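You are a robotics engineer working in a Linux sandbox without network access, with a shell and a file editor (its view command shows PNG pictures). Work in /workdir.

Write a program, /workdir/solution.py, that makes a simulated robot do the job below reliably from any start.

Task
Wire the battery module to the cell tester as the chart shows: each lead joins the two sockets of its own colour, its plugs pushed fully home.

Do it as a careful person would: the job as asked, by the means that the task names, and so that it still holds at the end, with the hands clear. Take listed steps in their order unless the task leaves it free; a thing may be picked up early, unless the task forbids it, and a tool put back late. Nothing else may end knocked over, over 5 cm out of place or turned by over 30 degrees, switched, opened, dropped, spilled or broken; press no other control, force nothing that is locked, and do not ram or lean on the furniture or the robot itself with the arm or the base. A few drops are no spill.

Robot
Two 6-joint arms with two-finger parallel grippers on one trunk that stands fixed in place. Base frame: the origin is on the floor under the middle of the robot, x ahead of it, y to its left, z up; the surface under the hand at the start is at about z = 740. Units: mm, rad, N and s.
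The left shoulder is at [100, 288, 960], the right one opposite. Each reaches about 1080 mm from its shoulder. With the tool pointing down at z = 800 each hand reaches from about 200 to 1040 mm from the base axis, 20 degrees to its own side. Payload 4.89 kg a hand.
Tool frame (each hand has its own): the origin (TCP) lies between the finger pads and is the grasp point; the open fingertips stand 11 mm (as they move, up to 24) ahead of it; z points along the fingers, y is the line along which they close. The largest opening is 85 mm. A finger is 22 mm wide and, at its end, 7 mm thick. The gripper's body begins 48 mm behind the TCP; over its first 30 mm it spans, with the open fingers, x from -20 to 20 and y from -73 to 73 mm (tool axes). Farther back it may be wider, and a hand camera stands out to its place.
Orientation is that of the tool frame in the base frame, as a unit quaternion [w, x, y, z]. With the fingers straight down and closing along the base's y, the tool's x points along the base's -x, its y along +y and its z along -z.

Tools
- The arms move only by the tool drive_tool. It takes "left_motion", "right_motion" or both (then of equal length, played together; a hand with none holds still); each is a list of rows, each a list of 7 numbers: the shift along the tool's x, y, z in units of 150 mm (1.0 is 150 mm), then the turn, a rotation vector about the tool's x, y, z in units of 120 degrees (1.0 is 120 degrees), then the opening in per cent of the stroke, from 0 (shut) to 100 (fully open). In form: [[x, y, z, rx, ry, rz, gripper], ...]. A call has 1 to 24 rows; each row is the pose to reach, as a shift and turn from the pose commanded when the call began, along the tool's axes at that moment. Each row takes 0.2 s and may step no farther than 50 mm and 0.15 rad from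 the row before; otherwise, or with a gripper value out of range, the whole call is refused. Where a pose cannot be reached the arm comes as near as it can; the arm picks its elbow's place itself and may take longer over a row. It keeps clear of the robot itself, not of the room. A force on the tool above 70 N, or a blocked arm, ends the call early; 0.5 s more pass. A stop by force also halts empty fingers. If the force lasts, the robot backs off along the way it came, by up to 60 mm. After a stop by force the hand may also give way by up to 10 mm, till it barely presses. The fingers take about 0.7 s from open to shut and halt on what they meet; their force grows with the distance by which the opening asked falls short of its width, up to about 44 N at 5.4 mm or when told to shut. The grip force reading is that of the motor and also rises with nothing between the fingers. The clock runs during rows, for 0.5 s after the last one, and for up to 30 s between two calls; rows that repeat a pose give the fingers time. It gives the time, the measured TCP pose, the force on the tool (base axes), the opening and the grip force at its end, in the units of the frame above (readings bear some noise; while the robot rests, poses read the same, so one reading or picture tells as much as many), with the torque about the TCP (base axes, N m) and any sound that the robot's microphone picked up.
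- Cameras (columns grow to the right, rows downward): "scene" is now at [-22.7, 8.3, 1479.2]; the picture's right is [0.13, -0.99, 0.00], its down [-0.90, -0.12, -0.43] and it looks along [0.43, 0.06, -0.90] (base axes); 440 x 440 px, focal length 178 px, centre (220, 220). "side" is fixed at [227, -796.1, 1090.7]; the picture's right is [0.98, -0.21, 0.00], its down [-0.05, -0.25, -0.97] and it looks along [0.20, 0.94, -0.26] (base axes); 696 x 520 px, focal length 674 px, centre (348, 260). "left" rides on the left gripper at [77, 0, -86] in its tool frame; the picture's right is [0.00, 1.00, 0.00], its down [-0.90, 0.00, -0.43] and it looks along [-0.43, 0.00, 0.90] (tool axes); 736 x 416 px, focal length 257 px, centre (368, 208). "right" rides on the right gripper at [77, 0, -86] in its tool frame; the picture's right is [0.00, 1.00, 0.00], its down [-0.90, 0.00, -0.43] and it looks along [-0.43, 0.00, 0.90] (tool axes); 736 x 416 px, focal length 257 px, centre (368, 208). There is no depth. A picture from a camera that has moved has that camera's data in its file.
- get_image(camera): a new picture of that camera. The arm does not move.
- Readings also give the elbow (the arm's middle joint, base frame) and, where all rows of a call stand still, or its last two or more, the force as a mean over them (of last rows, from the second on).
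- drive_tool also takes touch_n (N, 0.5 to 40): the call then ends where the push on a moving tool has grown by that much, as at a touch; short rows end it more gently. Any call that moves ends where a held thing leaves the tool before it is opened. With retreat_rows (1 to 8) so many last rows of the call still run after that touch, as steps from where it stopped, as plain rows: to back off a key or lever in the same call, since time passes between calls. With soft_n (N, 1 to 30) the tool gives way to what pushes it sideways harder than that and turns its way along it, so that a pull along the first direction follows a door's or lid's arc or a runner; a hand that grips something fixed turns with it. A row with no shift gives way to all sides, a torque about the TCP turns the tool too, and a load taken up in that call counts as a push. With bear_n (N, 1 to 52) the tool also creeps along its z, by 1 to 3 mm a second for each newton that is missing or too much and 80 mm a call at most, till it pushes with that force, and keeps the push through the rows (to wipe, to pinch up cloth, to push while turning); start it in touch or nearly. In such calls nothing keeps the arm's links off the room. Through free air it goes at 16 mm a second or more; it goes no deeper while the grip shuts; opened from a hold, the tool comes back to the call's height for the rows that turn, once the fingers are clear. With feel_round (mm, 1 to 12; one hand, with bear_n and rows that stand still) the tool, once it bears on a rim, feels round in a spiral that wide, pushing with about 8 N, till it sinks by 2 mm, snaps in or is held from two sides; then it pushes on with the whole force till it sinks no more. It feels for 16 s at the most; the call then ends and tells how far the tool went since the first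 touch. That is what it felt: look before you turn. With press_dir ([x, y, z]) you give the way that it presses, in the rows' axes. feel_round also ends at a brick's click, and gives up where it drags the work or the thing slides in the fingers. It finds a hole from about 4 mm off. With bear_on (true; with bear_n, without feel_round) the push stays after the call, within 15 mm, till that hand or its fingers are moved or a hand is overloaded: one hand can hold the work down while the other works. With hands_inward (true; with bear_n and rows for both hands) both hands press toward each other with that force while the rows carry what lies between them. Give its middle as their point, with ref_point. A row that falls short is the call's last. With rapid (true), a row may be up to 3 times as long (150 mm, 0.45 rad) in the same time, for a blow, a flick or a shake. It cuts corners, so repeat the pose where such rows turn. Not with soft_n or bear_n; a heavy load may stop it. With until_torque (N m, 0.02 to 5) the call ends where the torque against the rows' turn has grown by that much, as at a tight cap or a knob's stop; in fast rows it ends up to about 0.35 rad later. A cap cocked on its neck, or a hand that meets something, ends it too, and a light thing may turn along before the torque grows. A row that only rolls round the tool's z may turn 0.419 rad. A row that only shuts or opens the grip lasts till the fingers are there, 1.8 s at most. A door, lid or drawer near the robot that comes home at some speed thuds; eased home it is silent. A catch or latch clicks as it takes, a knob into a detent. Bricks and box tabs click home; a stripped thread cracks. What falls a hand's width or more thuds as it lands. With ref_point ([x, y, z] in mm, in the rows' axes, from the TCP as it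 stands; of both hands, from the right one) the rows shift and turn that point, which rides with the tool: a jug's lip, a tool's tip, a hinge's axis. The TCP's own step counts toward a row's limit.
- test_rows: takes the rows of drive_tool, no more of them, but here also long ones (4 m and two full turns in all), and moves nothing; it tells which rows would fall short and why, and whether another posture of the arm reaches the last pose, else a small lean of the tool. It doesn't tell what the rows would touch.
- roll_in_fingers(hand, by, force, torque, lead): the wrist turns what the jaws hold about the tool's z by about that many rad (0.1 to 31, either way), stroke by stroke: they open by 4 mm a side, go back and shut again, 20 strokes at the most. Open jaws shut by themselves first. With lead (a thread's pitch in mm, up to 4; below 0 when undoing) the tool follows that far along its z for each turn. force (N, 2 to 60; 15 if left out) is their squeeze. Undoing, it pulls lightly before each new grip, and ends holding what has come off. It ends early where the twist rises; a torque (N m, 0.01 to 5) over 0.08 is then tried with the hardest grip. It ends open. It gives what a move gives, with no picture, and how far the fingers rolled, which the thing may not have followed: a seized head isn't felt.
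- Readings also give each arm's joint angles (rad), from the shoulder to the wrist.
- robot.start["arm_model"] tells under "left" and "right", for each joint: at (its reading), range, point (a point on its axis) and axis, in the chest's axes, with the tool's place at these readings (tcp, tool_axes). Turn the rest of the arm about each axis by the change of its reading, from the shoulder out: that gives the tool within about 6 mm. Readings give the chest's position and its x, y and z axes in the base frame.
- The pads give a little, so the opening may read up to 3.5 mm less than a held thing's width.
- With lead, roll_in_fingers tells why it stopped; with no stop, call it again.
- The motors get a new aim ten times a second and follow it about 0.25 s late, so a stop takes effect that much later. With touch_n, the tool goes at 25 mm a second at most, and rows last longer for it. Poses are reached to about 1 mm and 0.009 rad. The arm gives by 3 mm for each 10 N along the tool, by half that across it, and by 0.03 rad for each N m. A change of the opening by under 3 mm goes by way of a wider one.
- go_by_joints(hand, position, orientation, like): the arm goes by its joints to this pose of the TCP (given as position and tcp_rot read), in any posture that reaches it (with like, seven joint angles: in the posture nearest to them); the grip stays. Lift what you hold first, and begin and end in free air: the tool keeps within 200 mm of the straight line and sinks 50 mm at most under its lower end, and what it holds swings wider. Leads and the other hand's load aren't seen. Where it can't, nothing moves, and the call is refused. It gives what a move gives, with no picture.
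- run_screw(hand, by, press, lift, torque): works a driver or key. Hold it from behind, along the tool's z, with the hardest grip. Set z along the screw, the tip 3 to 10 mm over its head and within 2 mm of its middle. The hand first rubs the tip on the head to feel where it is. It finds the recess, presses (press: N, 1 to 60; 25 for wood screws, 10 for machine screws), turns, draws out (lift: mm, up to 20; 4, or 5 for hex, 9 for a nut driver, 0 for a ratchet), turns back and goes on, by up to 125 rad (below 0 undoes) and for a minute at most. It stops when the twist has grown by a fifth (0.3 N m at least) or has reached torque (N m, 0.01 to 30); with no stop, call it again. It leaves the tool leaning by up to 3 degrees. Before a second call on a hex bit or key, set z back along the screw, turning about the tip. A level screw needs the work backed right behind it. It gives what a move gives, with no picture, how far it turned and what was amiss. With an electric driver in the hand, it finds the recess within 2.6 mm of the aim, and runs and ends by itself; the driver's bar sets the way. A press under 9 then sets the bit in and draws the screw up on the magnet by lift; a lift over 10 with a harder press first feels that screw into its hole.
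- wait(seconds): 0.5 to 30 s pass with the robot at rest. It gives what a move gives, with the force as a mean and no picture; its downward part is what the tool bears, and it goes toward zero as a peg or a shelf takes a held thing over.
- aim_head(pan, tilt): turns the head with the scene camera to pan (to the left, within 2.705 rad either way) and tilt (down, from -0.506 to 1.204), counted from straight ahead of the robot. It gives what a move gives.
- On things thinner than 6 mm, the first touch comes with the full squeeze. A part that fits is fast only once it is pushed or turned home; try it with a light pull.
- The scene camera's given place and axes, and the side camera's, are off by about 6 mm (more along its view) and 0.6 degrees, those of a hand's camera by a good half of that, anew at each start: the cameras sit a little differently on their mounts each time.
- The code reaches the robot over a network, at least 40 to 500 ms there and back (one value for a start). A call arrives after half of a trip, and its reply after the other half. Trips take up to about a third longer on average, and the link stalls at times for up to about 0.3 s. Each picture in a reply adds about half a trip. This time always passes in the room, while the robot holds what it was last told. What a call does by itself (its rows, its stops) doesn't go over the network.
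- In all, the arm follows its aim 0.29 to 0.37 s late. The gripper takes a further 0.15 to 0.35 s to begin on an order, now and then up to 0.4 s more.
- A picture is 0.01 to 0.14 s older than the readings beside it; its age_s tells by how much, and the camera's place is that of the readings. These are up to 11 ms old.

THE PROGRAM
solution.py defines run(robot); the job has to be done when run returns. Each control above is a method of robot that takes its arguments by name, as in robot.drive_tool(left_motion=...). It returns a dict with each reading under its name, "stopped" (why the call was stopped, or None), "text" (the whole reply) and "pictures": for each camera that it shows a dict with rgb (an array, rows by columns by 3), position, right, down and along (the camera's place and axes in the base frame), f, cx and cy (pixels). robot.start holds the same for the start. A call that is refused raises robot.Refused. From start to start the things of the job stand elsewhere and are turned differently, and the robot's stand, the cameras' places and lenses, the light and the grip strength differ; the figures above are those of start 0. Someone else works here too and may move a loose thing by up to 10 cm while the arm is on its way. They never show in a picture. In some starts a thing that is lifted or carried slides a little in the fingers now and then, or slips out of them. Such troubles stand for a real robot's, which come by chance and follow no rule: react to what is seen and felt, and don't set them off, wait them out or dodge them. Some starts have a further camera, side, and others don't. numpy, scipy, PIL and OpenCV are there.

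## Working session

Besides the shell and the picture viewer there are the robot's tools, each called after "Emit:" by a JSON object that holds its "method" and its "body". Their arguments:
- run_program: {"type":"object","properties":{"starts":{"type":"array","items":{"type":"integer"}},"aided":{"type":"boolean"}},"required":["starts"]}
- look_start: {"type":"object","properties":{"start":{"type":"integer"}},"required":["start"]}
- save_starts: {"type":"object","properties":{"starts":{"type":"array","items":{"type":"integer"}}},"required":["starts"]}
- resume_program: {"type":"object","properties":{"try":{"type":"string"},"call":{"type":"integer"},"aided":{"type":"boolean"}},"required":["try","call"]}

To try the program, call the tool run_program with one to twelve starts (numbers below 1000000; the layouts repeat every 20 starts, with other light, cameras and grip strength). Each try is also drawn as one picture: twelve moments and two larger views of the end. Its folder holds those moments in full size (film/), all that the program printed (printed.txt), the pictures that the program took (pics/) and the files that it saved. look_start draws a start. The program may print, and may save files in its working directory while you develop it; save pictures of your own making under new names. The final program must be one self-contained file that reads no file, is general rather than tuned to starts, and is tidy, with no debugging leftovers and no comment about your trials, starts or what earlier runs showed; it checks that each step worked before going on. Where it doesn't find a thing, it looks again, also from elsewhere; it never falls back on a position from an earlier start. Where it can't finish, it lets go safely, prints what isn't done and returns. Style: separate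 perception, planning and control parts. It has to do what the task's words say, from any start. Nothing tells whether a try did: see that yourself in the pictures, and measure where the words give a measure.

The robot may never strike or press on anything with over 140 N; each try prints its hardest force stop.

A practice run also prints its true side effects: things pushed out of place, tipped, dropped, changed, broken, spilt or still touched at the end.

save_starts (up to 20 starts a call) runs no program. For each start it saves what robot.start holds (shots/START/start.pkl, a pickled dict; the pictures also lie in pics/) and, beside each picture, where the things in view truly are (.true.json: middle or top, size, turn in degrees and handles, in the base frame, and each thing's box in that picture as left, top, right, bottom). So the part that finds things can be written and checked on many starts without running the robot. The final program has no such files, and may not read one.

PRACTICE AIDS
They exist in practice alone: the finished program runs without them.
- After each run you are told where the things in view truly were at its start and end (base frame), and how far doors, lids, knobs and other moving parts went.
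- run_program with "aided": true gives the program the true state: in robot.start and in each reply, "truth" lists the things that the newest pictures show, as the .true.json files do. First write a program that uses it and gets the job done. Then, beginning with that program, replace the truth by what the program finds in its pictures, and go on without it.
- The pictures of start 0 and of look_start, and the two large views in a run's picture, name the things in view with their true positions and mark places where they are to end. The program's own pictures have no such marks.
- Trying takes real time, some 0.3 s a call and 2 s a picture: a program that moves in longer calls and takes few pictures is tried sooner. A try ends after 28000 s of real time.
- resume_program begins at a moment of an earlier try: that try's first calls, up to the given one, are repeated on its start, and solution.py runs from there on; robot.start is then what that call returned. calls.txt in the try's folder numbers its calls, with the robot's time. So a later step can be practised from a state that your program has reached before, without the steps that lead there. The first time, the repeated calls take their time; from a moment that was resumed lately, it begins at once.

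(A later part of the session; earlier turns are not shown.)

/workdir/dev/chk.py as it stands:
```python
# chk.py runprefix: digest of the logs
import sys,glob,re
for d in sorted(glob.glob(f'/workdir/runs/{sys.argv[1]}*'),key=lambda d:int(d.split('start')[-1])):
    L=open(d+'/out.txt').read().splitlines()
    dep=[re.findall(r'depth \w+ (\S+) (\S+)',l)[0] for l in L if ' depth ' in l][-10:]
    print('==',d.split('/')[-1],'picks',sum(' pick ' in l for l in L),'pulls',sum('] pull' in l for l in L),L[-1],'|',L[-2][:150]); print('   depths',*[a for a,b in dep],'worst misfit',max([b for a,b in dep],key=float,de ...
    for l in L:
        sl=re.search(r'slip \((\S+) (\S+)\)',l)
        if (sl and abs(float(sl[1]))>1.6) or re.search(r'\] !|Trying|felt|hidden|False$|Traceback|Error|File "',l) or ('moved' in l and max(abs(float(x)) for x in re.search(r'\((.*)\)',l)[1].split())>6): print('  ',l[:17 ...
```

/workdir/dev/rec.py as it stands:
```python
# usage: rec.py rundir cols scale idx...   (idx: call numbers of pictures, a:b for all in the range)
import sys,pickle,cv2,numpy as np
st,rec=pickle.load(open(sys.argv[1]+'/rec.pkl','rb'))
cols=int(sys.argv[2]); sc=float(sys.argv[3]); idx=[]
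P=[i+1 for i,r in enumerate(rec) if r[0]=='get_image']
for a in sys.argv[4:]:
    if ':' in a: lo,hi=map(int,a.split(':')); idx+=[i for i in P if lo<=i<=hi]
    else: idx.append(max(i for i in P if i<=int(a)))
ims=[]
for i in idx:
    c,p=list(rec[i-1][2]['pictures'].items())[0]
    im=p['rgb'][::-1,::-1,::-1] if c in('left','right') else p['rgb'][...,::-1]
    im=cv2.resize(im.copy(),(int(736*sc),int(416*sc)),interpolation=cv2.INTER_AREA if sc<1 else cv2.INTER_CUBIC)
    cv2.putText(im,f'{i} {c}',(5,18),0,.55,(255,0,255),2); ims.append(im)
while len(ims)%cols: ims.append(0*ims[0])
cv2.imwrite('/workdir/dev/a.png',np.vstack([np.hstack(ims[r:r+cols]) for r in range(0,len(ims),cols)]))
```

Emit:
{"method": "run_program", "body": {"starts": [8,9,10,12,13,15,17,18,19,31,34,36]}}

```text
start 8: the program ran to its end; ended at 852 s after 544 calls; force stops 0; side effects: none; picture: runs/008_start8/film.png
truly, at the start (base frame, mm): black test lead middle [327.0, 250.0, 742.0]; black plug middle [455.0, 276.0, 746.0], turned -104.0 degrees; black plug middle [428.0, 168.0, 746.0], turned -104.0 degrees; blue test lead middle [328.0, 22.0, 745.0]; blue plug middle [429.0, 117.0, 746.0], turned -72.0 degrees; blue plug middle [447.0, 5.0, 746.0], turned -65.0 degrees; red test lead middle [336.0, 13.0, 743.0]; red plug middle [466.0, 62.0, 746.0], turned -94.0 degrees; red plug middle [440.0, -50.0, 746.0], turned -92.0 degrees; green test lead middle [359.0, -130.0, 742.0]; green plug middle [480.0, -81.0, 746.0], turned -94.0 degrees; green plug middle [473.0, -193.0, 746.0], turned -94.0 degrees; yellow test lead middle [396.0, -321.0, 742.0]; yellow plug middle [491.0, -232.0, 746.0], turned -72.0 degrees; yellow plug middle [525.0, -339.0, 746.0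], turned -72.0 degrees; battery module middle [599.0, 131.0, 780.0], turned -88.0 degrees
truly, at the end (base frame, mm): black test lead middle [437.0, 80.0, 761.0]; black plug middle [524.0, 208.0, 785.0], turned -87.0 degrees; black plug middle [547.0, -37.0, 785.0], turned -90.0 degrees; blue test lead middle [448.0, 17.0, 761.0]; blue plug middle [526.0, 167.0, 785.0], turned -87.0 degrees; blue plug middle [547.0, -117.0, 785.0], turned -91.0 degrees; red test lead middle [425.0, -23.0, 763.0]; red plug middle [531.0, 48.0, 785.0], turned -88.0 degrees; red plug middle [547.0, -78.0, 785.0], turned -90.0 degrees; green test lead middle [448.0, -19.0, 762.0]; green plug middle [528.0, 128.0, 785.0], turned -87.0 degrees; green plug middle [547.0, -157.0, 785.0], turned -90.0 degrees; yellow test lead middle [448.0, -58.0, 764.0]; yellow plug middle [530.0, 88.0, 785.0], turned -87.0 degrees; yellow plug middle [546.0, -197.0, 785.0], turned -90.0 degrees; green t-shirt middle [381.0, -563.0, 762.0]

start 9: the program ran to its end; ended at 1038 s after 662 calls; force stops 0; side effects: none; picture: runs/008_start9/film.png
truly, at the start (base frame, mm): black test lead middle [390.0, 327.0, 742.0]; black plug middle [507.0, 384.0, 746.0], turned -89.0 degrees; black plug middle [508.0, 272.0, 746.0], turned -89.0 degrees; blue test lead middle [331.0, 172.0, 742.0]; blue plug middle [452.0, 220.0, 746.0], turned -94.0 degrees; blue plug middle [445.0, 108.0, 746.0], turned -94.0 degrees; red test lead middle [324.0, 17.0, 743.0]; red plug middle [444.0, 67.0, 746.0], turned -93.0 degrees; red plug middle [439.0, -45.0, 746.0], turned -93.0 degrees; green test lead middle [307.0, -64.0, 742.0]; green plug middle [421.0, -1.0, 746.0], turned -86.0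 degrees; green plug middle [428.0, -113.0, 746.0], turned -86.0 degrees; yellow test lead middle [280.0, -265.0, 742.0]; yellow plug middle [398.0, -212.0, 746.0], turned -91.0 degrees; yellow plug middle [396.0, -324.0, 746.0], turned -91.0 degrees; output socket middle [551.0, 439.0, 762.0], turned -90.0 degrees
truly, at the end (base frame, mm): black test lead middle [436.0, 85.0, 761.0]; black plug middle [531.0, 210.0, 785.0], turned -89.0 degrees; black plug middle [537.0, -39.0, 785.0], turned -91.0 degrees; blue test lead middle [447.0, 26.0, 762.0]; blue plug middle [531.0, 170.0, 785.0], turned -89.0 degrees; blue plug middle [536.0, -119.0, 785.0], turned -91.0 degrees; red test lead middle [421.0, -14.0, 763.0]; red plug middle [532.0, 51.0, 785.0], turned -90.0 degrees; red plug middle [537.0, -80.0, 785.0], turned -91.0 degrees; green test lead middle [448.0, -15.0, 760.0]; green plug middle [531.0, 130.0, 785.0], turned -89.0 degrees; green plug middle [536.0, -159.0, 785.0], turned -91.0 degrees; yellow test lead middle [446.0, -55.0, 763.0]; yellow plug middle [532.0, 90.0, 785.0], turned -89.0 degrees; yellow plug middle [535.0, -199.0, 785.0], turned -91.0 degrees; green t-shirt middle [381.0, -563.0, 762.0]

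start 10: the program ran to its end; ended at 946 s after 514 calls; force stops 0; side effects: none; picture: runs/008_start10/film.png
truly, at the start (base frame, mm): black test lead middle [367.0, 350.0, 742.0]; black plug middle [497.0, 368.0, 746.0], turned -108.0 degrees; black plug middle [461.0, 262.0, 746.0], turned -108.0 degrees; blue test lead middle [349.0, 74.0, 743.0]; blue plug middle [466.0, 130.0, 746.0], turned -89.0 degrees; blue plug middle [467.0, 18.0, 746.0], turned -89.0 degrees; red test lead middle [319.0, 18.0, 742.0]; red plug middle [442.0, 62.0, 746.0], turned -96.0 degrees; red plug middle [430.0, -49.0, 746.0], turned -96.0 degrees; green test lead middle [358.0, -136.0, 742.0]; green plug middle [475.0, -80.0, 746.0], turned -90.0 degrees; green plug middle [475.0, -192.0, 746.0], turned -90.0 degrees; yellow test lead middle [270.0, -301.0, 742.0]; yellow plug middle [371.0, -219.0, 746.0], turned -77.0 degrees; yellow plug middle [397.0, -328.0, 746.0], turned -77.0 degrees; cell tester middle [616.0, -122.0, 797.0], turned -91.0 degrees
truly, at the end (base frame, mm): black test lead middle [449.0, 86.0, 761.0]; black plug middle [547.0, 212.0, 785.0], turned -90.0 degrees; black plug middle [546.0, -41.0, 785.0], turned -91.0 degrees; blue test lead middle [461.0, 27.0, 761.0]; blue plug middle [547.0, 172.0, 785.0], turned -90.0 degrees; blue plug middle [544.0, -121.0, 785.0], turned -91.0 degrees; red test lead middle [432.0, -11.0, 762.0]; red plug middle [547.0, 52.0, 785.0], turned -90.0 degrees; red plug middle [545.0, -81.0, 785.0], turned -91.0 degrees; green test lead middle [460.0, -14.0, 762.0]; green plug middle [547.0, 132.0, 785.0], turned -90.0 degrees; green plug middle [543.0, -161.0, 785.0], turned -91.0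 degrees; yellow test lead middle [459.0, -53.0, 764.0]; yellow plug middle [547.0, 92.0, 785.0], turned -90.0 degrees; yellow plug middle [543.0, -201.0, 785.0], turned -91.0 degrees; green t-shirt middle [381.0, -563.0, 762.0]

start 12: the program ran to its end; ended at 935 s after 624 calls; force stops 0; side effects: none; picture: runs/008_start12/film.png
truly, at the start (base frame, mm): black test lead middle [322.0, 174.0, 742.0]; black plug middle [441.0, 227.0, 746.0], turned -92.0 degrees; black plug middle [438.0, 115.0, 746.0], turned -92.0 degrees; blue test lead middle [393.0, 52.0, 743.0]; blue plug middle [526.0, 54.0, 746.0], turned -118.0 degrees; blue plug middle [473.0, -45.0, 746.0], turned -118.0 degrees; red test lead middle [362.0, -44.0, 742.0]; red plug middle [480.0, 10.0, 746.0], turned -91.0 degrees; red plug middle [478.0, -102.0, 746.0], turned -91.0 degrees; green test lead middle [433.0, -144.0, 744.0]; green plug middle [553.0, -117.0, 746.0], turned -100.0 degrees; green plug middle [534.0, -228.0, 746.0], turned -100.0 degrees; yellow test lead middle [427.0, -247.0, 742.0]; yellow plug middle [536.0, -175.0, 746.0], turned -82.0 degrees; yellow plug middle [551.0, -286.0, 746.0], turned -82.0 degrees; cell tester middle [668.0, -168.0, 797.0], turned -90.0 degrees
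truly, at the end (base frame, mm): black test lead middle [499.0, 37.0, 761.0]; black plug middle [597.0, 162.0, 785.0], turned -90.0 degrees; black plug middle [597.0, -88.0, 785.0], turned -90.0 degrees; blue test lead middle [512.0, -24.0, 761.0]; blue plug middle [597.0, 122.0, 785.0], turned -90.0 degrees; blue plug middle [597.0, -168.0, 785.0], turned -90.0 degrees; red test lead middle [483.0, -62.0, 762.0]; red plug middle [597.0, 2.0, 785.0], turned -90.0 degrees; red plug middle [596.0, -128.0, 785.0], turned -90.0 degrees; green test lead middle [512.0, -59.0, 764.0]; green plug middle [597.0, 82.0, 785.0], turned -90.0 degrees; green plug middle [597.0, -208.0, 785.0], turned -90.0 degrees; yellow test lead middle [510.0, -102.0, 763.0]; yellow plug middle [597.0, 42.0, 785.0], turned -90.0 degrees; yellow plug middle [596.0, -248.0, 785.0], turned -90.0 degrees; green t-shirt middle [431.0, -613.0, 762.0]

start 13: the program ran to its end; ended at 1087 s after 637 calls; force stops 0; side effects: none; picture: runs/008_start13/film.png
truly, at the start (base frame, mm): black test lead middle [459.0, 258.0, 743.0]; black plug middle [579.0, 305.0, 746.0], turned -93.0 degrees; black plug middle [573.0, 194.0, 746.0], turned -93.0 degrees; blue test lead middle [431.0, 193.0, 742.0]; blue plug middle [547.0, 253.0, 746.0], turned -88.0 degrees; blue plug middle [551.0, 141.0, 746.0], turned -89.0 degrees; red test lead middle [389.0, 117.0, 743.0]; red plug middle [497.0, 189.0, 746.0], turned -82.0 degrees; red plug middle [513.0, 78.0, 746.0], turned -82.0 degrees; green test lead middle [482.0, -49.0, 742.0]; green plug middle [609.0, -24.0, 746.0], turned -105.0 degrees; green plug middle [581.0, -133.0, 746.0], turned -105.0 degrees; yellow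 test lead middle [380.0, -184.0, 742.0]; yellow plug middle [510.0, -189.0, 746.0], turned -118.0 degrees; yellow plug middle [458.0, -288.0, 746.0], turned -118.0 degrees; cell tester middle [718.0, -68.0, 797.0], turned -90.0 degrees
truly, at the end (base frame, mm): black test lead middle [545.0, 140.0, 760.0]; black plug middle [635.0, 268.0, 785.0], turned -90.0 degrees; black plug middle [647.0, 13.0, 785.0], turned -90.0 degrees; blue test lead middle [557.0, 83.0, 760.0]; blue plug middle [635.0, 228.0, 785.0], turned -90.0 degrees; blue plug middle [647.0, -67.0, 785.0], turned -91.0 degrees; red test lead middle [528.0, 38.0, 763.0]; red plug middle [635.0, 109.0, 785.0], turned -90.0 degrees; red plug middle [647.0, -27.0, 785.0], turned -90.0 degrees; green test lead middle [556.0, 40.0, 762.0]; green plug middle [635.0, 188.0, 785.0], turned -90.0 degrees; green plug middle [647.0, -107.0, 785.0], turned -90.0 degrees; yellow test lead middle [555.0, -1.0, 765.0]; yellow plug middle [635.0, 148.0, 785.0], turned -90.0 degrees; yellow plug middle [647.0, -147.0, 785.0], turned -90.0 degrees; green t-shirt middle [481.0, -513.0, 762.0]

start 15: the program ran to its end; ended at 897 s after 595 calls; force stops 0; side effects: none; picture: runs/008_start15/film.png
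truly, at the start (base frame, mm): black test lead middle [264.0, 208.0, 741.0]; black plug middle [382.0, 265.0, 746.0], turned -90.0 degrees; black plug middle [380.0, 152.0, 746.0], turned -89.0 degrees; blue test lead middle [349.0, 163.0, 742.0]; blue plug middle [467.0, 217.0, 746.0], turned -91.0 degrees; blue plug middle [465.0, 105.0, 746.0], turned -91.0 degrees; red test lead middle [298.0, 16.0, 743.0]; red plug middle [416.0, 74.0, 746.0], turned -91.0 degrees; red plug middle [415.0, -38.0, 746.0], turned -91.0 degrees; green test lead middle [298.0, -39.0, 742.0]; green plug middle [419.0, 9.0, 746.0], turned -93.0 degrees; green plug middle [411.0, -103.0, 746.0], turned -95.0 degrees; yellow test lead middle [349.0, -203.0, 742.0]; yellow plug middle [464.0, -142.0, 746.0], turned -87.0 degrees; yellow plug middle [469.0, -253.0, 746.0], turned -87.0 degrees; cell tester middle [601.0, -126.0, 797.0], turned -93.0 degrees
truly, at the end (base frame, mm): black test lead middle [425.0, 81.0, 761.0]; black plug middle [512.0, 210.0, 785.0], turned -88.0 degrees; black plug middle [534.0, -42.0, 785.0], turned -93.0 degrees; blue test lead middle [434.0, 25.0, 762.0]; blue plug middle [514.0, 170.0, 785.0], turned -88.0 degrees; blue plug middle [529.0, -122.0, 785.0], turned -94.0 degrees; red test lead middle [412.0, -17.0, 762.0]; red plug middle [519.0, 50.0, 785.0], turned -88.0 degrees; red plug middle [532.0, -82.0, 785.0], turned -93.0 degrees; green test lead middle [435.0, -17.0, 760.0]; green plug middle [516.0, 130.0, 785.0], turned -88.0 degrees; green plug middle [527.0, -162.0, 785.0], turned -94.0 degrees; yellow test lead middle [433.0, -56.0, 764.0]; yellow plug middle [517.0, 90.0, 785.0], turned -87.0 degrees; yellow plug middle [525.0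, -202.0, 785.0], turned -94.0 degrees; green t-shirt middle [381.0, -563.0, 762.0]

start 17: the program ran to its end; ended at 1080 s after 701 calls; force stops 0; side effects: none; picture: runs/008_start17/film.png
truly, at the start (base frame, mm): black test lead middle [339.0, 249.0, 743.0]; black plug middle [439.0, 323.0, 746.0], turned -81.0 degrees; black plug middle [470.0, 213.0, 746.0], turned -83.0 degrees; blue test lead middle [317.0, 225.0, 742.0]; blue plug middle [443.0, 262.0, 746.0], turned -99.0 degrees; blue plug middle [425.0, 151.0, 746.0], turned -99.0 degrees; red test lead middle [307.0, 46.0, 743.0]; red plug middle [419.0, 116.0, 746.0], turned -83.0 degrees; red plug middle [429.0, 4.0, 746.0], turned -84.0 degrees; green test lead middle [275.0, 5.0, 742.0]; green plug middle [400.0, 44.0, 746.0], turned -98.0 degrees; green plug middle [383.0, -67.0, 746.0], turned -98.0 degrees; yellow test lead middle [238.0, -144.0, 737.0]; yellow plug middle [365.0, -114.0, 746.0], turned -108.0 degrees; yellow plug middle [338.0, -226.0, 746.0], turned -95.0 degrees; cell tester middle [618.0, -68.0, 797.0], turned -90.0 degrees
truly, at the end (base frame, mm): black test lead middle [440.0, 135.0, 760.0]; black plug middle [527.0, 268.0, 785.0], turned -84.0 degrees; black plug middle [547.0, 12.0, 785.0], turned -90.0 degrees; blue test lead middle [453.0, 79.0, 762.0]; blue plug middle [532.0, 228.0, 785.0], turned -84.0 degrees; blue plug middle [547.0, -68.0, 785.0], turned -90.0 degrees; red test lead middle [432.0, 33.0, 763.0]; red plug middle [544.0, 109.0, 785.0], turned -85.0 degrees; red plug middle [547.0, -28.0, 785.0], turned -90.0 degrees; green test lead middle [457.0, 36.0, 760.0]; green plug middle [536.0, 189.0, 785.0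], turned -84.0 degrees; green plug middle [547.0, -108.0, 785.0], turned -90.0 degrees; yellow test lead middle [456.0, -2.0, 766.0]; yellow plug middle [540.0, 149.0, 785.0], turned -84.0 degrees; yellow plug middle [547.0, -148.0, 785.0], turned -90.0 degrees; green t-shirt middle [381.0, -513.0, 762.0]

start 18: the program ran to its end; ended at 808 s after 550 calls; force stops 0; side effects: none; picture: runs/008_start18/film.png
truly, at the start (base frame, mm): black test lead middle [309.0, 367.0, 742.0]; black plug middle [430.0, 414.0, 746.0], turned -94.0 degrees; black plug middle [422.0, 303.0, 746.0], turned -94.0 degrees; blue test lead middle [315.0, 206.0, 742.0]; blue plug middle [430.0, 268.0, 746.0], turned -87.0 degrees; blue plug middle [435.0, 156.0, 746.0], turned -87.0 degrees; red test lead middle [298.0, 78.0, 742.0]; red plug middle [420.0, 123.0, 746.0], turned -95.0 degrees; red plug middle [410.0, 12.0, 746.0], turned -95.0 degrees; green test lead middle [368.0, -47.0, 742.0]; green plug middle [496.0, -25.0, 746.0], turned -105.0 degrees; green plug middle [466.0, -133.0, 746.0], turned -104.0 degrees; yellow test lead middle [370.0, -146.0, 743.0]; yellow plug middle [474.0, -67.0, 746.0], turned -79.0 degrees; yellow plug middle [497.0, -176.0, 746.0], turned -78.0 degrees; cell tester middle [618.0, -68.0, 797.0], turned -90.0 degrees
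truly, at the end (base frame, mm): black test lead middle [436.0, 129.0, 761.0]; black plug middle [523.0, 260.0, 785.0], turned -84.0 degrees; black plug middle [547.0, 12.0, 785.0], turned -90.0 degrees; blue test lead middle [448.0, 71.0, 762.0]; blue plug middle [527.0, 220.0, 785.0], turned -84.0 degrees; blue plug middle [547.0, -68.0, 785.0], turned -90.0 degrees; red test lead middle [429.0, 32.0, 762.0]; red plug middle [538.0, 100.0, 785.0], turned -84.0 degrees; red plug middle [547.0, -28.0, 785.0], turned -90.0 degrees; green test lead middle [451.0, 29.0, 760.0]; green plug middle [531.0, 180.0, 785.0], turned -84.0 degrees; green plug middle [547.0, -108.0, 785.0], turned -90.0 degrees; yellow test lead middle [452.0, -7.0, 763.0]; yellow plug middle [535.0, 140.0, 785.0], turned -84.0 degrees; yellow plug middle [547.0, -148.0, 785.0], turned -90.0 degrees; green t-shirt middle [381.0, -513.0, 762.0]

start 19: the program ran to its end; ended at 1409 s after 933 calls; force stops 0; side effects: none; picture: runs/008_start19/film.png
truly, at the start (base frame, mm): black test lead middle [334.0, 96.0, 743.0]; black plug middle [439.0, 169.0, 746.0], turned -83.0 degrees; black plug middle [461.0, 61.0, 746.0], turned -82.0 degrees; blue test lead middle [361.0, 90.0, 742.0]; blue plug middle [488.0, 122.0, 746.0], turned -102.0 degrees; blue plug middle [465.0, 13.0, 746.0], turned -95.0 degrees; red test lead middle [353.0, -71.0, 742.0]; red plug middle [474.0, -24.0, 746.0], turned -94.0 degrees; red plug middle [466.0, -135.0, 746.0], turned -94.0 degrees; green test lead middle [358.0, -215.0, 742.0]; green plug middle [481.0, -173.0, 746.0], turned -96.0 degrees; green plug middle [468.0, -284.0, 746.0], turned -96.0 degrees; yellow test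 lead middle [328.0, -310.0, 743.0]; yellow plug middle [418.0, -219.0, 746.0], turned -72.0 degrees; yellow plug middle [458.0, -324.0, 746.0], turned -70.0 degrees; cell tester middle [599.0, -226.0, 797.0], turned -93.0 degrees
truly, at the end (base frame, mm): black test lead middle [387.0, 6.0, 747.0]; black plug middle [479.0, 87.0, 771.0], turned -29.0 degrees; black plug middle [464.0, 60.0, 746.0], turned -38.0 degrees; blue test lead middle [441.0, -72.0, 764.0]; blue plug middle [527.0, 70.0, 785.0], turned -88.0 degrees; blue plug middle [528.0, -222.0, 785.0], turned -93.0 degrees; red test lead middle [417.0, -115.0, 763.0]; red plug middle [530.0, -50.0, 785.0], turned -89.0 degrees; red plug middle [530.0, -182.0, 785.0], turned -93.0 degrees; green test lead middle [442.0, -118.0, 760.0]; green plug middle [528.0, 30.0, 785.0], turned -88.0 degrees; green plug middle [526.0, -262.0, 785.0], turned -93.0 degrees; yellow test lead middle [440.0, -155.0, 763.0]; yellow plug middle [529.0, -10.0, 785.0], turned -88.0 degrees; yellow plug middle [524.0, -302.0, 785.0], turned -93.0 degrees; green t-shirt middle [381.0, -663.0, 762.0]

start 31: the program ran to its end; ended at 1115 s after 608 calls; force stops 0; side effects: none; picture: runs/008_start31/film.png
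truly, at the start (base frame, mm): black test lead middle [382.0, 116.0, 742.0]; black plug middle [493.0, 184.0, 746.0], turned -84.0 degrees; black plug middle [504.0, 72.0, 746.0], turned -84.0 degrees; blue test lead middle [438.0, -67.0, 743.0]; blue plug middle [544.0, 9.0, 746.0], turned -80.0 degrees; blue plug middle [564.0, -101.0, 746.0], turned -79.0 degrees; red test lead middle [479.0, -108.0, 742.0]; red plug middle [587.0, -34.0, 746.0], turned -81.0 degrees; red plug middle [604.0, -145.0, 746.0], turned -81.0 degrees; green test lead middle [440.0, -230.0, 742.0]; green plug middle [561.0, -181.0, 746.0], turned -93.0 degrees; green plug middle [554.0, -293.0, 746.0], turned -93.0 degrees; yellow test lead middle [487.0, -302.0, 743.0]; yellow plug middle [601.0, -240.0, 746.0], turned -87.0 degrees; yellow plug middle [607.0, -352.0, 746.0], turned -87.0 degrees; battery module middle [706.0, 28.0, 780.0], turned -90.0 degrees
truly, at the end (base frame, mm): black test lead middle [542.0, -17.0, 761.0]; black plug middle [635.0, 109.0, 785.0], turned -90.0 degrees; black plug middle [646.0, -139.0, 785.0], turned -90.0 degrees; blue test lead middle [555.0, -77.0, 761.0]; blue plug middle [636.0, 69.0, 785.0], turned -90.0 degrees; blue plug middle [647.0, -219.0, 785.0], turned -90.0 degrees; red test lead middle [529.0, -123.0, 763.0]; red plug middle [635.0, -51.0, 785.0], turned -91.0 degrees; red plug middle [647.0, -179.0, 785.0], turned -90.0 degrees; green test lead middle [555.0, -119.0, 761.0]; green plug middle [636.0, 29.0, 785.0], turned -90.0 degrees; green plug middle [647.0, -259.0, 785.0], turned -90.0 degrees; yellow test lead middle [555.0, -155.0, 762.0]; yellow plug middle [636.0, -11.0, 785.0], turned -90.0 degrees; yellow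 plug middle [647.0, -299.0, 785.0], turned -90.0 degrees; green t-shirt middle [481.0, -663.0, 762.0]

start 34: the program ran to its end; ended at 808 s after 525 calls; force stops 0; side effects: none; picture: runs/008_start34/film.png
truly, at the start (base frame, mm): black test lead middle [364.0, 320.0, 742.0]; black plug middle [487.0, 362.0, 746.0], turned -97.0 degrees; black plug middle [474.0, 251.0, 746.0], turned -97.0 degrees; blue test lead middle [332.0, 153.0, 742.0]; blue plug middle [452.0, 206.0, 746.0], turned -92.0 degrees; blue plug middle [448.0, 94.0, 746.0], turned -92.0 degrees; red test lead middle [358.0, 7.0, 742.0]; red plug middle [475.0, 63.0, 746.0], turned -90.0 degrees; red plug middle [475.0, -49.0, 746.0], turned -90.0 degrees; green test lead middle [304.0, -165.0, 742.0]; green plug middle [401.0, -79.0, 746.0], turned -74.0 degrees; green plug middle [432.0, -187.0, 746.0], turned -74.0 degrees; yellow test lead middle [398.0, -358.0, 742.0]; yellow plug middle [458.0, -242.0, 746.0], turned -53.0 degrees; yellow plug middle [525.0, -331.0, 746.0], turned -53.0 degrees; cell tester middle [618.0, -118.0, 797.0], turned -90.0 degrees
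truly, at the end (base frame, mm): black test lead middle [431.0, 74.0, 762.0]; black plug middle [515.0, 204.0, 785.0], turned -81.0 degrees; black plug middle [547.0, -38.0, 785.0], turned -90.0 degrees; blue test lead middle [444.0, 16.0, 762.0]; blue plug middle [521.0, 165.0, 785.0], turned -81.0 degrees; blue plug middle [547.0, -118.0, 785.0], turned -90.0 degrees; red test lead middle [430.0, -28.0, 763.0]; red plug middle [539.0, 46.0, 785.0], turned -82.0 degrees; red plug middle [547.0, -79.0, 785.0], turned -90.0 degrees; green test lead middle [448.0, -23.0, 761.0]; green plug middle [527.0, 125.0, 785.0], turned -81.0 degrees; green plug middle [547.0, -158.0, 785.0], turned -90.0 degrees; yellow test lead middle [449.0, -62.0, 763.0]; yellow plug middle [533.0, 86.0, 785.0], turned -81.0 degrees; yellow plug middle [547.0, -198.0, 785.0], turned -90.0 degrees; green t-shirt middle [381.0, -563.0, 762.0]

start 36: the program ran to its end; ended at 2719 s after 1921 calls; force stops 0; side effects: rig black lead a on the floor; rig black lead b on the floor; picture: runs/008_start36/film.png
truly, at the start (base frame, mm): black test lead middle [399.0, 267.0, 743.0]; black plug middle [528.0, 259.0, 746.0], turned -119.0 degrees; black plug middle [474.0, 161.0, 746.0], turned -119.0 degrees; blue test lead middle [450.0, 187.0, 742.0]; blue plug middle [578.0, 208.0, 746.0], turned -106.0 degrees; blue plug middle [547.0, 101.0, 746.0], turned -106.0 degrees; red test lead middle [465.0, 3.0, 742.0]; red plug middle [582.0, 61.0, 746.0], turned -89.0 degrees; red plug middle [583.0, -51.0, 746.0], turned -89.0 degrees; green test lead middle [367.0, -115.0, 741.0]; green plug middle [462.0, -26.0, 746.0], turned -72.0 degrees; green plug middle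 [496.0, -133.0, 746.0], turned -73.0 degrees; yellow test lead middle [395.0, -247.0, 742.0]; yellow plug middle [524.0, -228.0, 746.0], turned -107.0 degrees; yellow plug middle [490.0, -335.0, 746.0], turned -107.0 degrees; cell tester middle [698.0, -120.0, 797.0], turned -88.0 degrees
truly, at the end (base frame, mm): black test lead middle [363.0, 333.0, 3.0]; black plug middle [234.0, 365.0, 6.0], turned 47.0 degrees; black plug middle [291.0, 391.0, 6.0], turned 101.0 degrees; blue test lead middle [548.0, 26.0, 760.0]; blue plug middle [642.0, 168.0, 785.0], turned -88.0 degrees; blue plug middle [627.0, -122.0, 785.0], turned -89.0 degrees; red test lead middle [524.0, -20.0, 763.0]; red plug middle [646.0, 49.0, 785.0], turned -88.0 degrees; red plug middle [626.0, -82.0, 785.0], turned -89.0 degrees; green test lead middle [550.0, -16.0, 760.0]; green plug middle [643.0, 128.0, 785.0], turned -88.0 degrees; green plug middle [628.0, -162.0, 785.0], turned -89.0 degrees; yellow test lead middle [550.0, -55.0, 764.0]; yellow plug middle [644.0, 88.0, 785.0], turned -88.0 degrees; yellow plug middle [629.0, -202.0, 785.0], turned -89.0 degrees; green t-shirt middle [481.0, -563.0, 762.0]
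```

```bash
cd /workdir; python3 dev/chk.py 008 | cut -c1-150 | awk '!s[substr($0,9)]++' | head -150
```

```text
== 008_start8 picks 10 pulls 4 [544] real 880 cpu 78 | [544] All five leads are wired.
   depths 18.8 17.2 17.3 17.7 17.7 18.6 16.7 17.4 18.0 17.5 worst misfit .04
   [392] Trying again: stopped in row 15 (right hand): the force on the tool changed by as much as was asked; the commanded pose now lies on the row's
== 008_start9 picks 14 pulls 12 [662] real 1297 cpu 118 | [662] All five leads are wired.
   depths 20.0 17.4 17.7 17.8 17.9 19.1 16.7 17.6 18.0 18.0 worst misfit .05
   [318] Trying again: the cable has no free stretch
   [385] Trying again: the fingers missed the cable
== 008_start10 picks 10 pulls 3 [514] real 866 cpu 73 | [514] All five leads are wired.
   depths 19.5 17.4 17.4 17.5 17.8 18.9 16.9 17.3 17.8 17.9 worst misfit .05
== 008_start12 picks 13 pulls 7 [624] real 938 cpu 87 | [624] All five leads are wired.
   depths 19.9 17.3 17.7 18.0 18.1 19.6 16.9 17.8 17.7 17.6 worst misfit .05
   [252]   slip (-2.1 -.21) .02
   [341] Trying again: the pose is out of reach
== 008_start13 picks 11 pulls 12 [637] real 1372 cpu 113 | [637] All five leads are wired.
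   depths 19.3 18.0 16.9 17.6 17.9 19.0 17.4 17.1 17.9 17.9 worst misfit .04
== 008_start15 picks 11 pulls 6 [595] real 930 cpu 83 | [595] All five leads are wired.
   depths 19.7 16.9 18.2 18.1 18.3 20.2 16.7 17.8 18.4 18.3 worst misfit .07
== 008_start17 picks 11 pulls 6 [701] real 1420 cpu 145 | [701] All five leads are wired.
   depths 20.7 17.2 17.2 17.5 18.1 20.1 16.8 16.9 17.8 18.1 worst misfit .06
   [274] Trying again: a plug wasn't found
== 008_start18 picks 11 pulls 4 [550] real 858 cpu 77 | [550] All five leads are wired.
   depths 19.6 17.3 17.7 17.6 17.8 19.0 17.2 17.4 18.0 18.1 worst misfit .05
== 008_start19 picks 8 pulls 40 [933] real 1971 cpu 272 | [933] Not done: the black plug isn't in the module; the black plug isn't in the tester
   depths 38.1 18.9 17.5 18.5 17.6 38.4 17.6 17.3 17.9 18.3 worst misfit .86
== 008_start31 picks 11 pulls 5 [608] real 1318 cpu 88 | [608] All five leads are wired.
   depths 17.1 17.9 16.5 17.4 17.8 18.9 17.4 16.8 17.7 17.7 worst misfit .05
== 008_start34 picks 10 pulls 3 [525] real 868 cpu 83 | [525] All five leads are wired.
   depths 20.5 17.2 17.4 17.6 17.8 19.5 16.6 17.0 17.3 18.1 worst misfit .06
== 008_start36 picks 9 pulls 8 [1921] real 3005 cpu 618 | [1921] Not done: the black plug isn't in the module; the black plug isn't in the tester
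   depths 38.4 17.7 17.7 17.4 17.7 38.4 16.7 17.9 18.0 18.7 worst misfit .87
   [1012] Trying again: a plug wasn't found
   [1112] Trying again: the cable has no free stretch
   [1451] pick black (336 159) 1.6 .88 free (1.7 .46 3.5) -.85 .40 False
   [1451] Trying again: the plug is no longer where it was
```

```bash
cd /workdir && grep -n "black" runs/008_start19/out.txt | head -3; awk '/ends black/{f=1} f' runs/008_start19/out.txt | cut -c1-160 | head -40; echo; awk '/ends black/{f=1} f' runs/008_start36/out.txt | cut -c1-160 | head -40
```

```text
3:[73] (green blue yellow black red) (black blue green yellow red)
61:[333] ends black (461 58.9 745 .56 -.01 .09)
62:[333]   depth black 33.4 .82
[333] ends black (461 58.9 745 .56 -.01 .09)
[333]   depth black 33.4 .82
[333]   depth black 34.9 .81
[342] ends black (461 58.6 744 .55 -.02 .08)
[342]   depth black 32.0 .95
[342]   depth black 36.8 .85
[353] ends black (462 60.0 742 .57 .35 .28) (234 -190 744 -1.5 .06 .29)
[353] pull (462 60.0 742) -.28 None
[353] Trying again: the cable has no free stretch
[362] ends black (460 57.4 745 .53 -.03 .24)
[362]   depth black 35.5 .81
[362]   depth black 30.8 .99
[371] ends black (460 58.5 745 .55 -.00 .26)
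[371]   depth black 32.8 .84
[371]   depth black 30.9 .90
[382] ends black (462 58.7 744 .55 -.02 .08) (477 83.2 772 .85 -.15 .18)
[382] pull (462 58.7 744) -6.2 None
[382] Trying again: the cable has no free stretch
[391] ends black (462 58.5 745 .57 .03 .10) (476 81.7 773 .86 -.12 .28)
[391] pull (462 58.5 745) -4.7 None
[391] Trying again: the cable has no free stretch
[400] ends black (462 58.7 744 .57 .02 .10)
[400]   depth black 31.2 .95
[400]   depth black 35.4 .80
[409] ends black (461 58.6 744 .54 -.03 .08) (476 82.9 773 .88 -.14 .19)
[409] pull (461 58.6 744) -6.0 None
[409] Trying again: the cable has no free stretch
[418] ends black (461 58.8 745 .57 .03 .10) (477 81.4 772 .83 -.14 .29)
[418] pull (461 58.8 745) -3.1 None
[418] Trying again: the cable has no free stretch
[427] ends black (462 58.4 744 .55 .01 .12)
[427]   depth black 30.3 .95
[427]   depth black 35.5 .80
[436] ends black (461 58.6 745 .54 -.03 .08) (477 83.7 773 .88 -.12 .16)
[436] pull (461 58.6 745) -6.1 None
[436] Trying again: the cable has no free stretch
[445] ends black (461 58.8 745 .58 .03 .11)
[445]   depth black 32.2 .95
[445]   depth black 35.9 .79
[454] ends black (461 58.5 745 .54 -.02 .08) (476 82.7 773 .87 -.13 .21)

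[296] ends black
[296]   depth black 31.7 .81
[296]   depth black 31.3 .80
[305] ends black
[305]   depth black 30.2 .83
[305]   depth black 37.8 .80
[314] ends black (529 262 744 -.22 -.08 .04)
[314]   depth black 30.8 .87
[314]   depth black 29.7 .85
[325] ends black (553 92.5 746 -.42 -.23 .06)
[325]   depth black 33.8 .85
[325]   depth black 36.4 .82
[325] Trying again: a plug wasn't found
[336] ends black
[336]   depth black 31.0 .83
[336]   depth black 32.1 .83
[345] ends black
[345]   depth black 30.3 .83
[345]   depth black 37.1 .80
[354] ends black (528 261 745 -.23 -.08 .04)
[354]   depth black 30.2 .88
[354]   depth black 28.8 .82
[365] ends black (552 90.7 747 -.55 -.15 .06)
[365]   depth black 34.4 .85
[365]   depth black 37.0 .81
[365] Trying again: a plug wasn't found
[376] ends black
[376]   depth black 30.9 .87
[376]   depth black 31.9 .82
[385] ends black
[385]   depth black 30.3 .82
[385]   depth black 37.1 .80
[394] ends black (529 262 743 -.24 -.06 .04)
[394]   depth black 31.1 .87
[394]   depth black 29.0 .83
[405] ends black (553 92.6 746 -.40 -.25 .06)
[405]   depth black 33.6 .86
[405]   depth black 36.7 .81
[405] Trying again: a plug wasn't found
[416] ends black
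```

```bash
cd /workdir && for s in 34 18 17 8; do echo == $s; grep -E "calibration|ends|panel|moved|push|Trying|pull" runs/008_start$s/out.txt | awk '/calibration/{print substr($0,1,60);next} /ends/{e=$3;next} /panel/||/moved/{split($0,a,/[()]/); split(a[2],b," "); if (b[1]>2||b[1]<-2) print e, $0}' | cut -c1-120; done
```

```text
== 34
[26] calibration 32 [537.3745 127.6294 784.3634   0.1447  -0
[52] calibration 31 [ 557.5354 -118.65    784.977    -0.    
red [523] panels (539 127 784 .15) (558 -119 785 .00)
== 18
[26] calibration 32 [540.4235 181.0636 784.2991   0.0961   0
[52] calibration 31 [557.7763 -67.9046 784.8091   0.0014  -0
red [548] panels (542 181 784 .10) (558 -68.5 785 -.00)
== 17
[26] calibration 31 [544.2597 189.6427 784.2423   0.1009  -3
[52] calibration 31 [558.3999 -67.4404 784.4431   0.0028  -4
red [699] panels (546 190 784 .10) (557 -67.9 784 -.00)
== 8
[26] calibration 32 [537.8997 128.8064 784.4142   0.0364  -1
[52] calibration 32 [ 558.4591 -118.2204  784.8415   -0.0002
black [257]   panel (-2.6 1.4) .01
black [291]   panel (-2.1 .51) .00
red [453]   device moved 1 (-2.2 .67 .00) .00
red [542] panels (539 128 784 .04) (559 -118 785 -.00)
```

```bash
cd /workdir && python3 dev/rec.py runs/008_start19 2 1 62 73 $(grep -E "ends (blue|yellow)" runs/008_start19/out.txt | sed 's/\[\([0-9]*\).*/\1/' | tr '\n' ' ') 333 382 | head; grep -E "ends|pull" runs/008_start19/out.txt | head -16 | cut -c1-140
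```

```text
[84] ends green (464 -284 745 -.11 .02 .04) (476 -172 746 -.12 .02 .04)
[118] ends green (463 -281 746 -.63 -.01 .04)
[151] ends blue (461 12.3 745 -.10 -.02 .02) (484 123 745 -.20 -.00 .02)
[151] pull (461 12.3 745) -4.8 (424 16.7 747 -.19 14.0 259 16.7 .00)
[175] ends blue (295 -7.8 744 -.69 .00 .02) (483 122 746 -.19 .01 .03)
[209] ends blue (478 120 743 .89 -.02 .07)
[242] ends yellow (456 -325 744 .34 -.01 .04) (465 -204 749 .38 -.16 .05)
[242] pull (465 -204 749) -35.0 (404 -226 752 .25 14.0 288 -195 .00)
[265] ends yellow (454 -324 745 .11 -.00 .04) (353 -177 746 .31 -.01 .04) (232 -289 745 -1.6 .11 .30)
[298] ends yellow (452 -309 746 -1.0 -.01 .05)
[333] ends black (461 58.9 745 .56 -.01 .09)
[342] ends black (461 58.6 744 .55 -.02 .08)
[353] ends black (462 60.0 742 .57 .35 .28) (234 -190 744 -1.5 .06 .29)
[353] pull (462 60.0 742) -.28 None
[362] ends black (460 57.4 745 .53 -.03 .24)
[371] ends black (460 58.5 745 .55 -.00 .26)
```

View /workdir/dev/a.png

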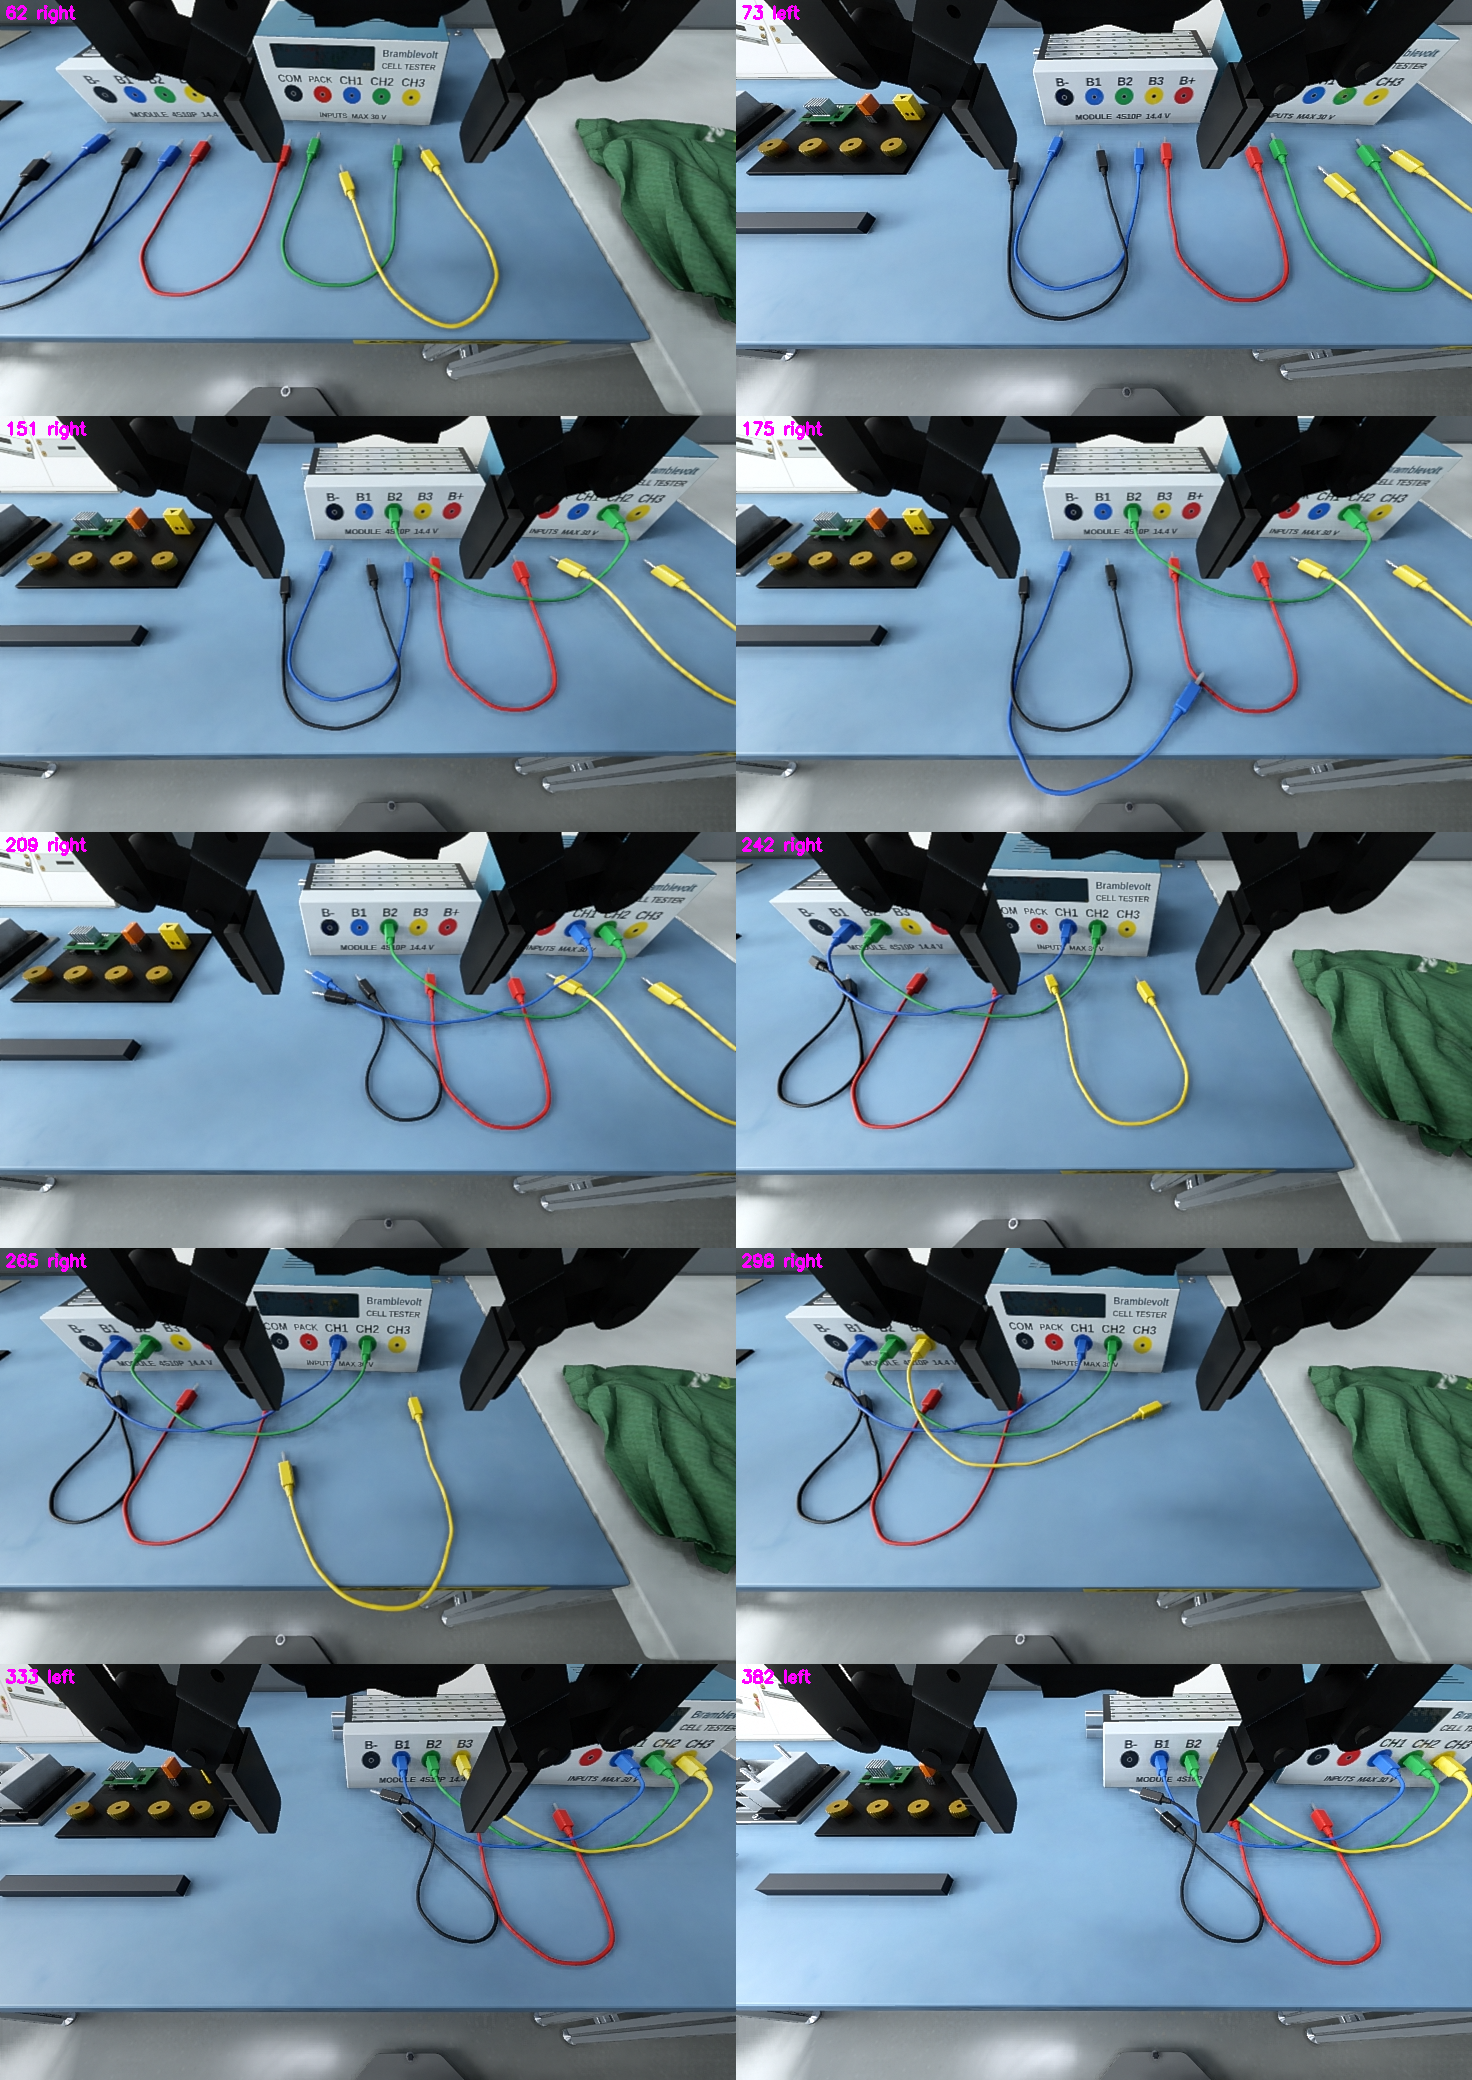

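```bash
cd /workdir && grep -E "ends|pull|pick|Trying|cable" runs/008_start36/out.txt | awk '/ends black/{n++; if (n>4 && $1!~/1[1-5][0-9][0-9]/) next} /wasn.t found/{next} {print}' | head -70 | cut -c1-140; python3 dev/rec.py runs/008_start36 2 1 73 $(grep -E "ends (blue|yellow)" runs/008_start36/out.txt | sed 's/\[\([0-9]*\).*/\1/' | head -4| tr '\n' ' ') 296 305 314
```

```text
[132] ends green (492 -134 745 .30 -.00 .04) (459 -27.2 745 .30 .01 .04)
[138] pick green (460 -26.5) .31 .03 free (-.52 -.44 -.25) .04 .04 True
[167] ends green (497 -130 746 -1.0 -.00 .04)
[171] pick green (497 -130) -1.0 .03 free (.07 .23 .36) .01 .04 True
[201] ends blue (544 102 745 -.29 .01 .02) (576 209 745 -.29 .01 .02)
[201] pull (544 102 745) 11.8 (507 112 747 -.30 14.0 420 89.2 .00)
[209]   cable 2.0 (.63 -.18 1.4)
[224] ends blue (457 76.3 744 -.40 -.02 .02) (576 209 745 -.28 -.01 .02)
[230] pick blue (457 76.1) -.39 .01 free (1.7 -.41 -2.5) -.01 .02 True
[260] ends blue (565 199 744 .83 -.02 .02)
[264] pick blue (564 199) .81 .03 free (.28 .12 -.40) -.01 .04 True
[296] ends black
[305] ends black
[314] ends black (529 262 744 -.22 -.08 .04)
[325] ends black (553 92.5 746 -.42 -.23 .06)
[774] ends yellow (487 -334 745 -.30 .01 .04) (520 -227 745 -.30 .02 .05) (328 -252 747 2.0 .10 .43)
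[778] pick yellow (520 -227) -.30 .03 free (.26 -.00 -.25) .04 .04 True
[809] ends yellow (493 -229 745 -1.5 -.01 .05)
[813] pick yellow (493 -229) -1.5 .03 free (.24 .04 .21) .02 .05 True
[845] ends red (579 -51.3 746 .01 .01 .06) (577 60.7 747 .00 .08 .08)
[845] pull (579 -51.3 746) -67.7 (480 -52.8 742 -.03 14.0 321 -95.5 .00)
[853]   cable 2.5 (.11 -.09 2.4)
[869] ends red (421 -90.9 744 .08 -.03 .04) (544 48.8 746 .37 -.05 .08)
[869] pull (544 48.8 746) -30.6 (482 28.3 742 .21 14.0 395 51.6 .00)
[877]   cable 3.0 (.55 -.50 1.5)
[892] ends red (421 -90.1 745 .01 -.04 .04) (459 63.3 746 .19 .02 .05)
[896] pick red (459 63.4) .19 .04 free (-.19 .08 .30) .04 .05 True
[926] ends red (431 -91.7 746 -.99 .00 .05)
[930] pick red (431 -92.0) -1.00 .04 free (-.17 .36 .62) .02 .04 True
[1103] ends black
[1112] ends black (338 171 740 1.5 -.53 .28) (336 139 767 1.6 .22 .29)
[1112] pull (338 171 740) 195 None
[1112] Trying again: the cable has no free stretch
[1121] ends black
[1130] ends black
[1139] ends black (529 262 744 -.09 -.03 .04)
[1150] ends black (554 92.8 745 -.30 -.12 .06) (340 -179 744 -1.5 -.28 .27)
[1150] pull (554 92.8 745) -22.3 None
[1150] Trying again: the cable has no free stretch
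[1159] ends black (527 261 745 -.10 -.02 .03) (553 91.9 746 -.35 -.09 .06)
[1159] pull (553 91.9 746) -22.7 (479 116 743 -.24 14.0 374 116 .00)
[1169]   cable 2.4 (.04 -.15 1.1)
[1184] ends black (451 98.4 744 -.22 -.02 .03) (337 137 741 -.98 -.90 .24)
[1184] pull (337 137 741) 180 (367 124 742 -.45 14.0 344 163 -1.6)
[1192]   cable 3.2 (.04 -.15 1.0)
[1207] ends black
[1216] ends black
[1225] ends black
[1236] ends black
[1247] ends black
[1256] ends black
[1265] ends black (649 407 764 1.9 -1.3 .11)
[1276] ends black
[1287] ends black
[1296] ends black
[1305] ends black
[1316] ends black (339 -178 751 -1.5 -.46 .27)
[1327] ends black
[1336] ends black
[1345] ends black
[1356] ends black
[1367] ends black
[1376] ends black
[1385] ends black (338 173 740 1.6 -.53 .26)
[1396] ends black (340 -191 744 -1.6 -.05 .26)
[1429] ends black
[1438] ends black
[1447] ends black (336 168 740 -1.5 .24 .28) (336 159 758 1.6 -.34 .28)
[1451] pick black (336 159) 1.6 .88 free (1.7 .46 3.5) -.85 .40 False
[1451] Trying again: the plug is no longer where it was
```

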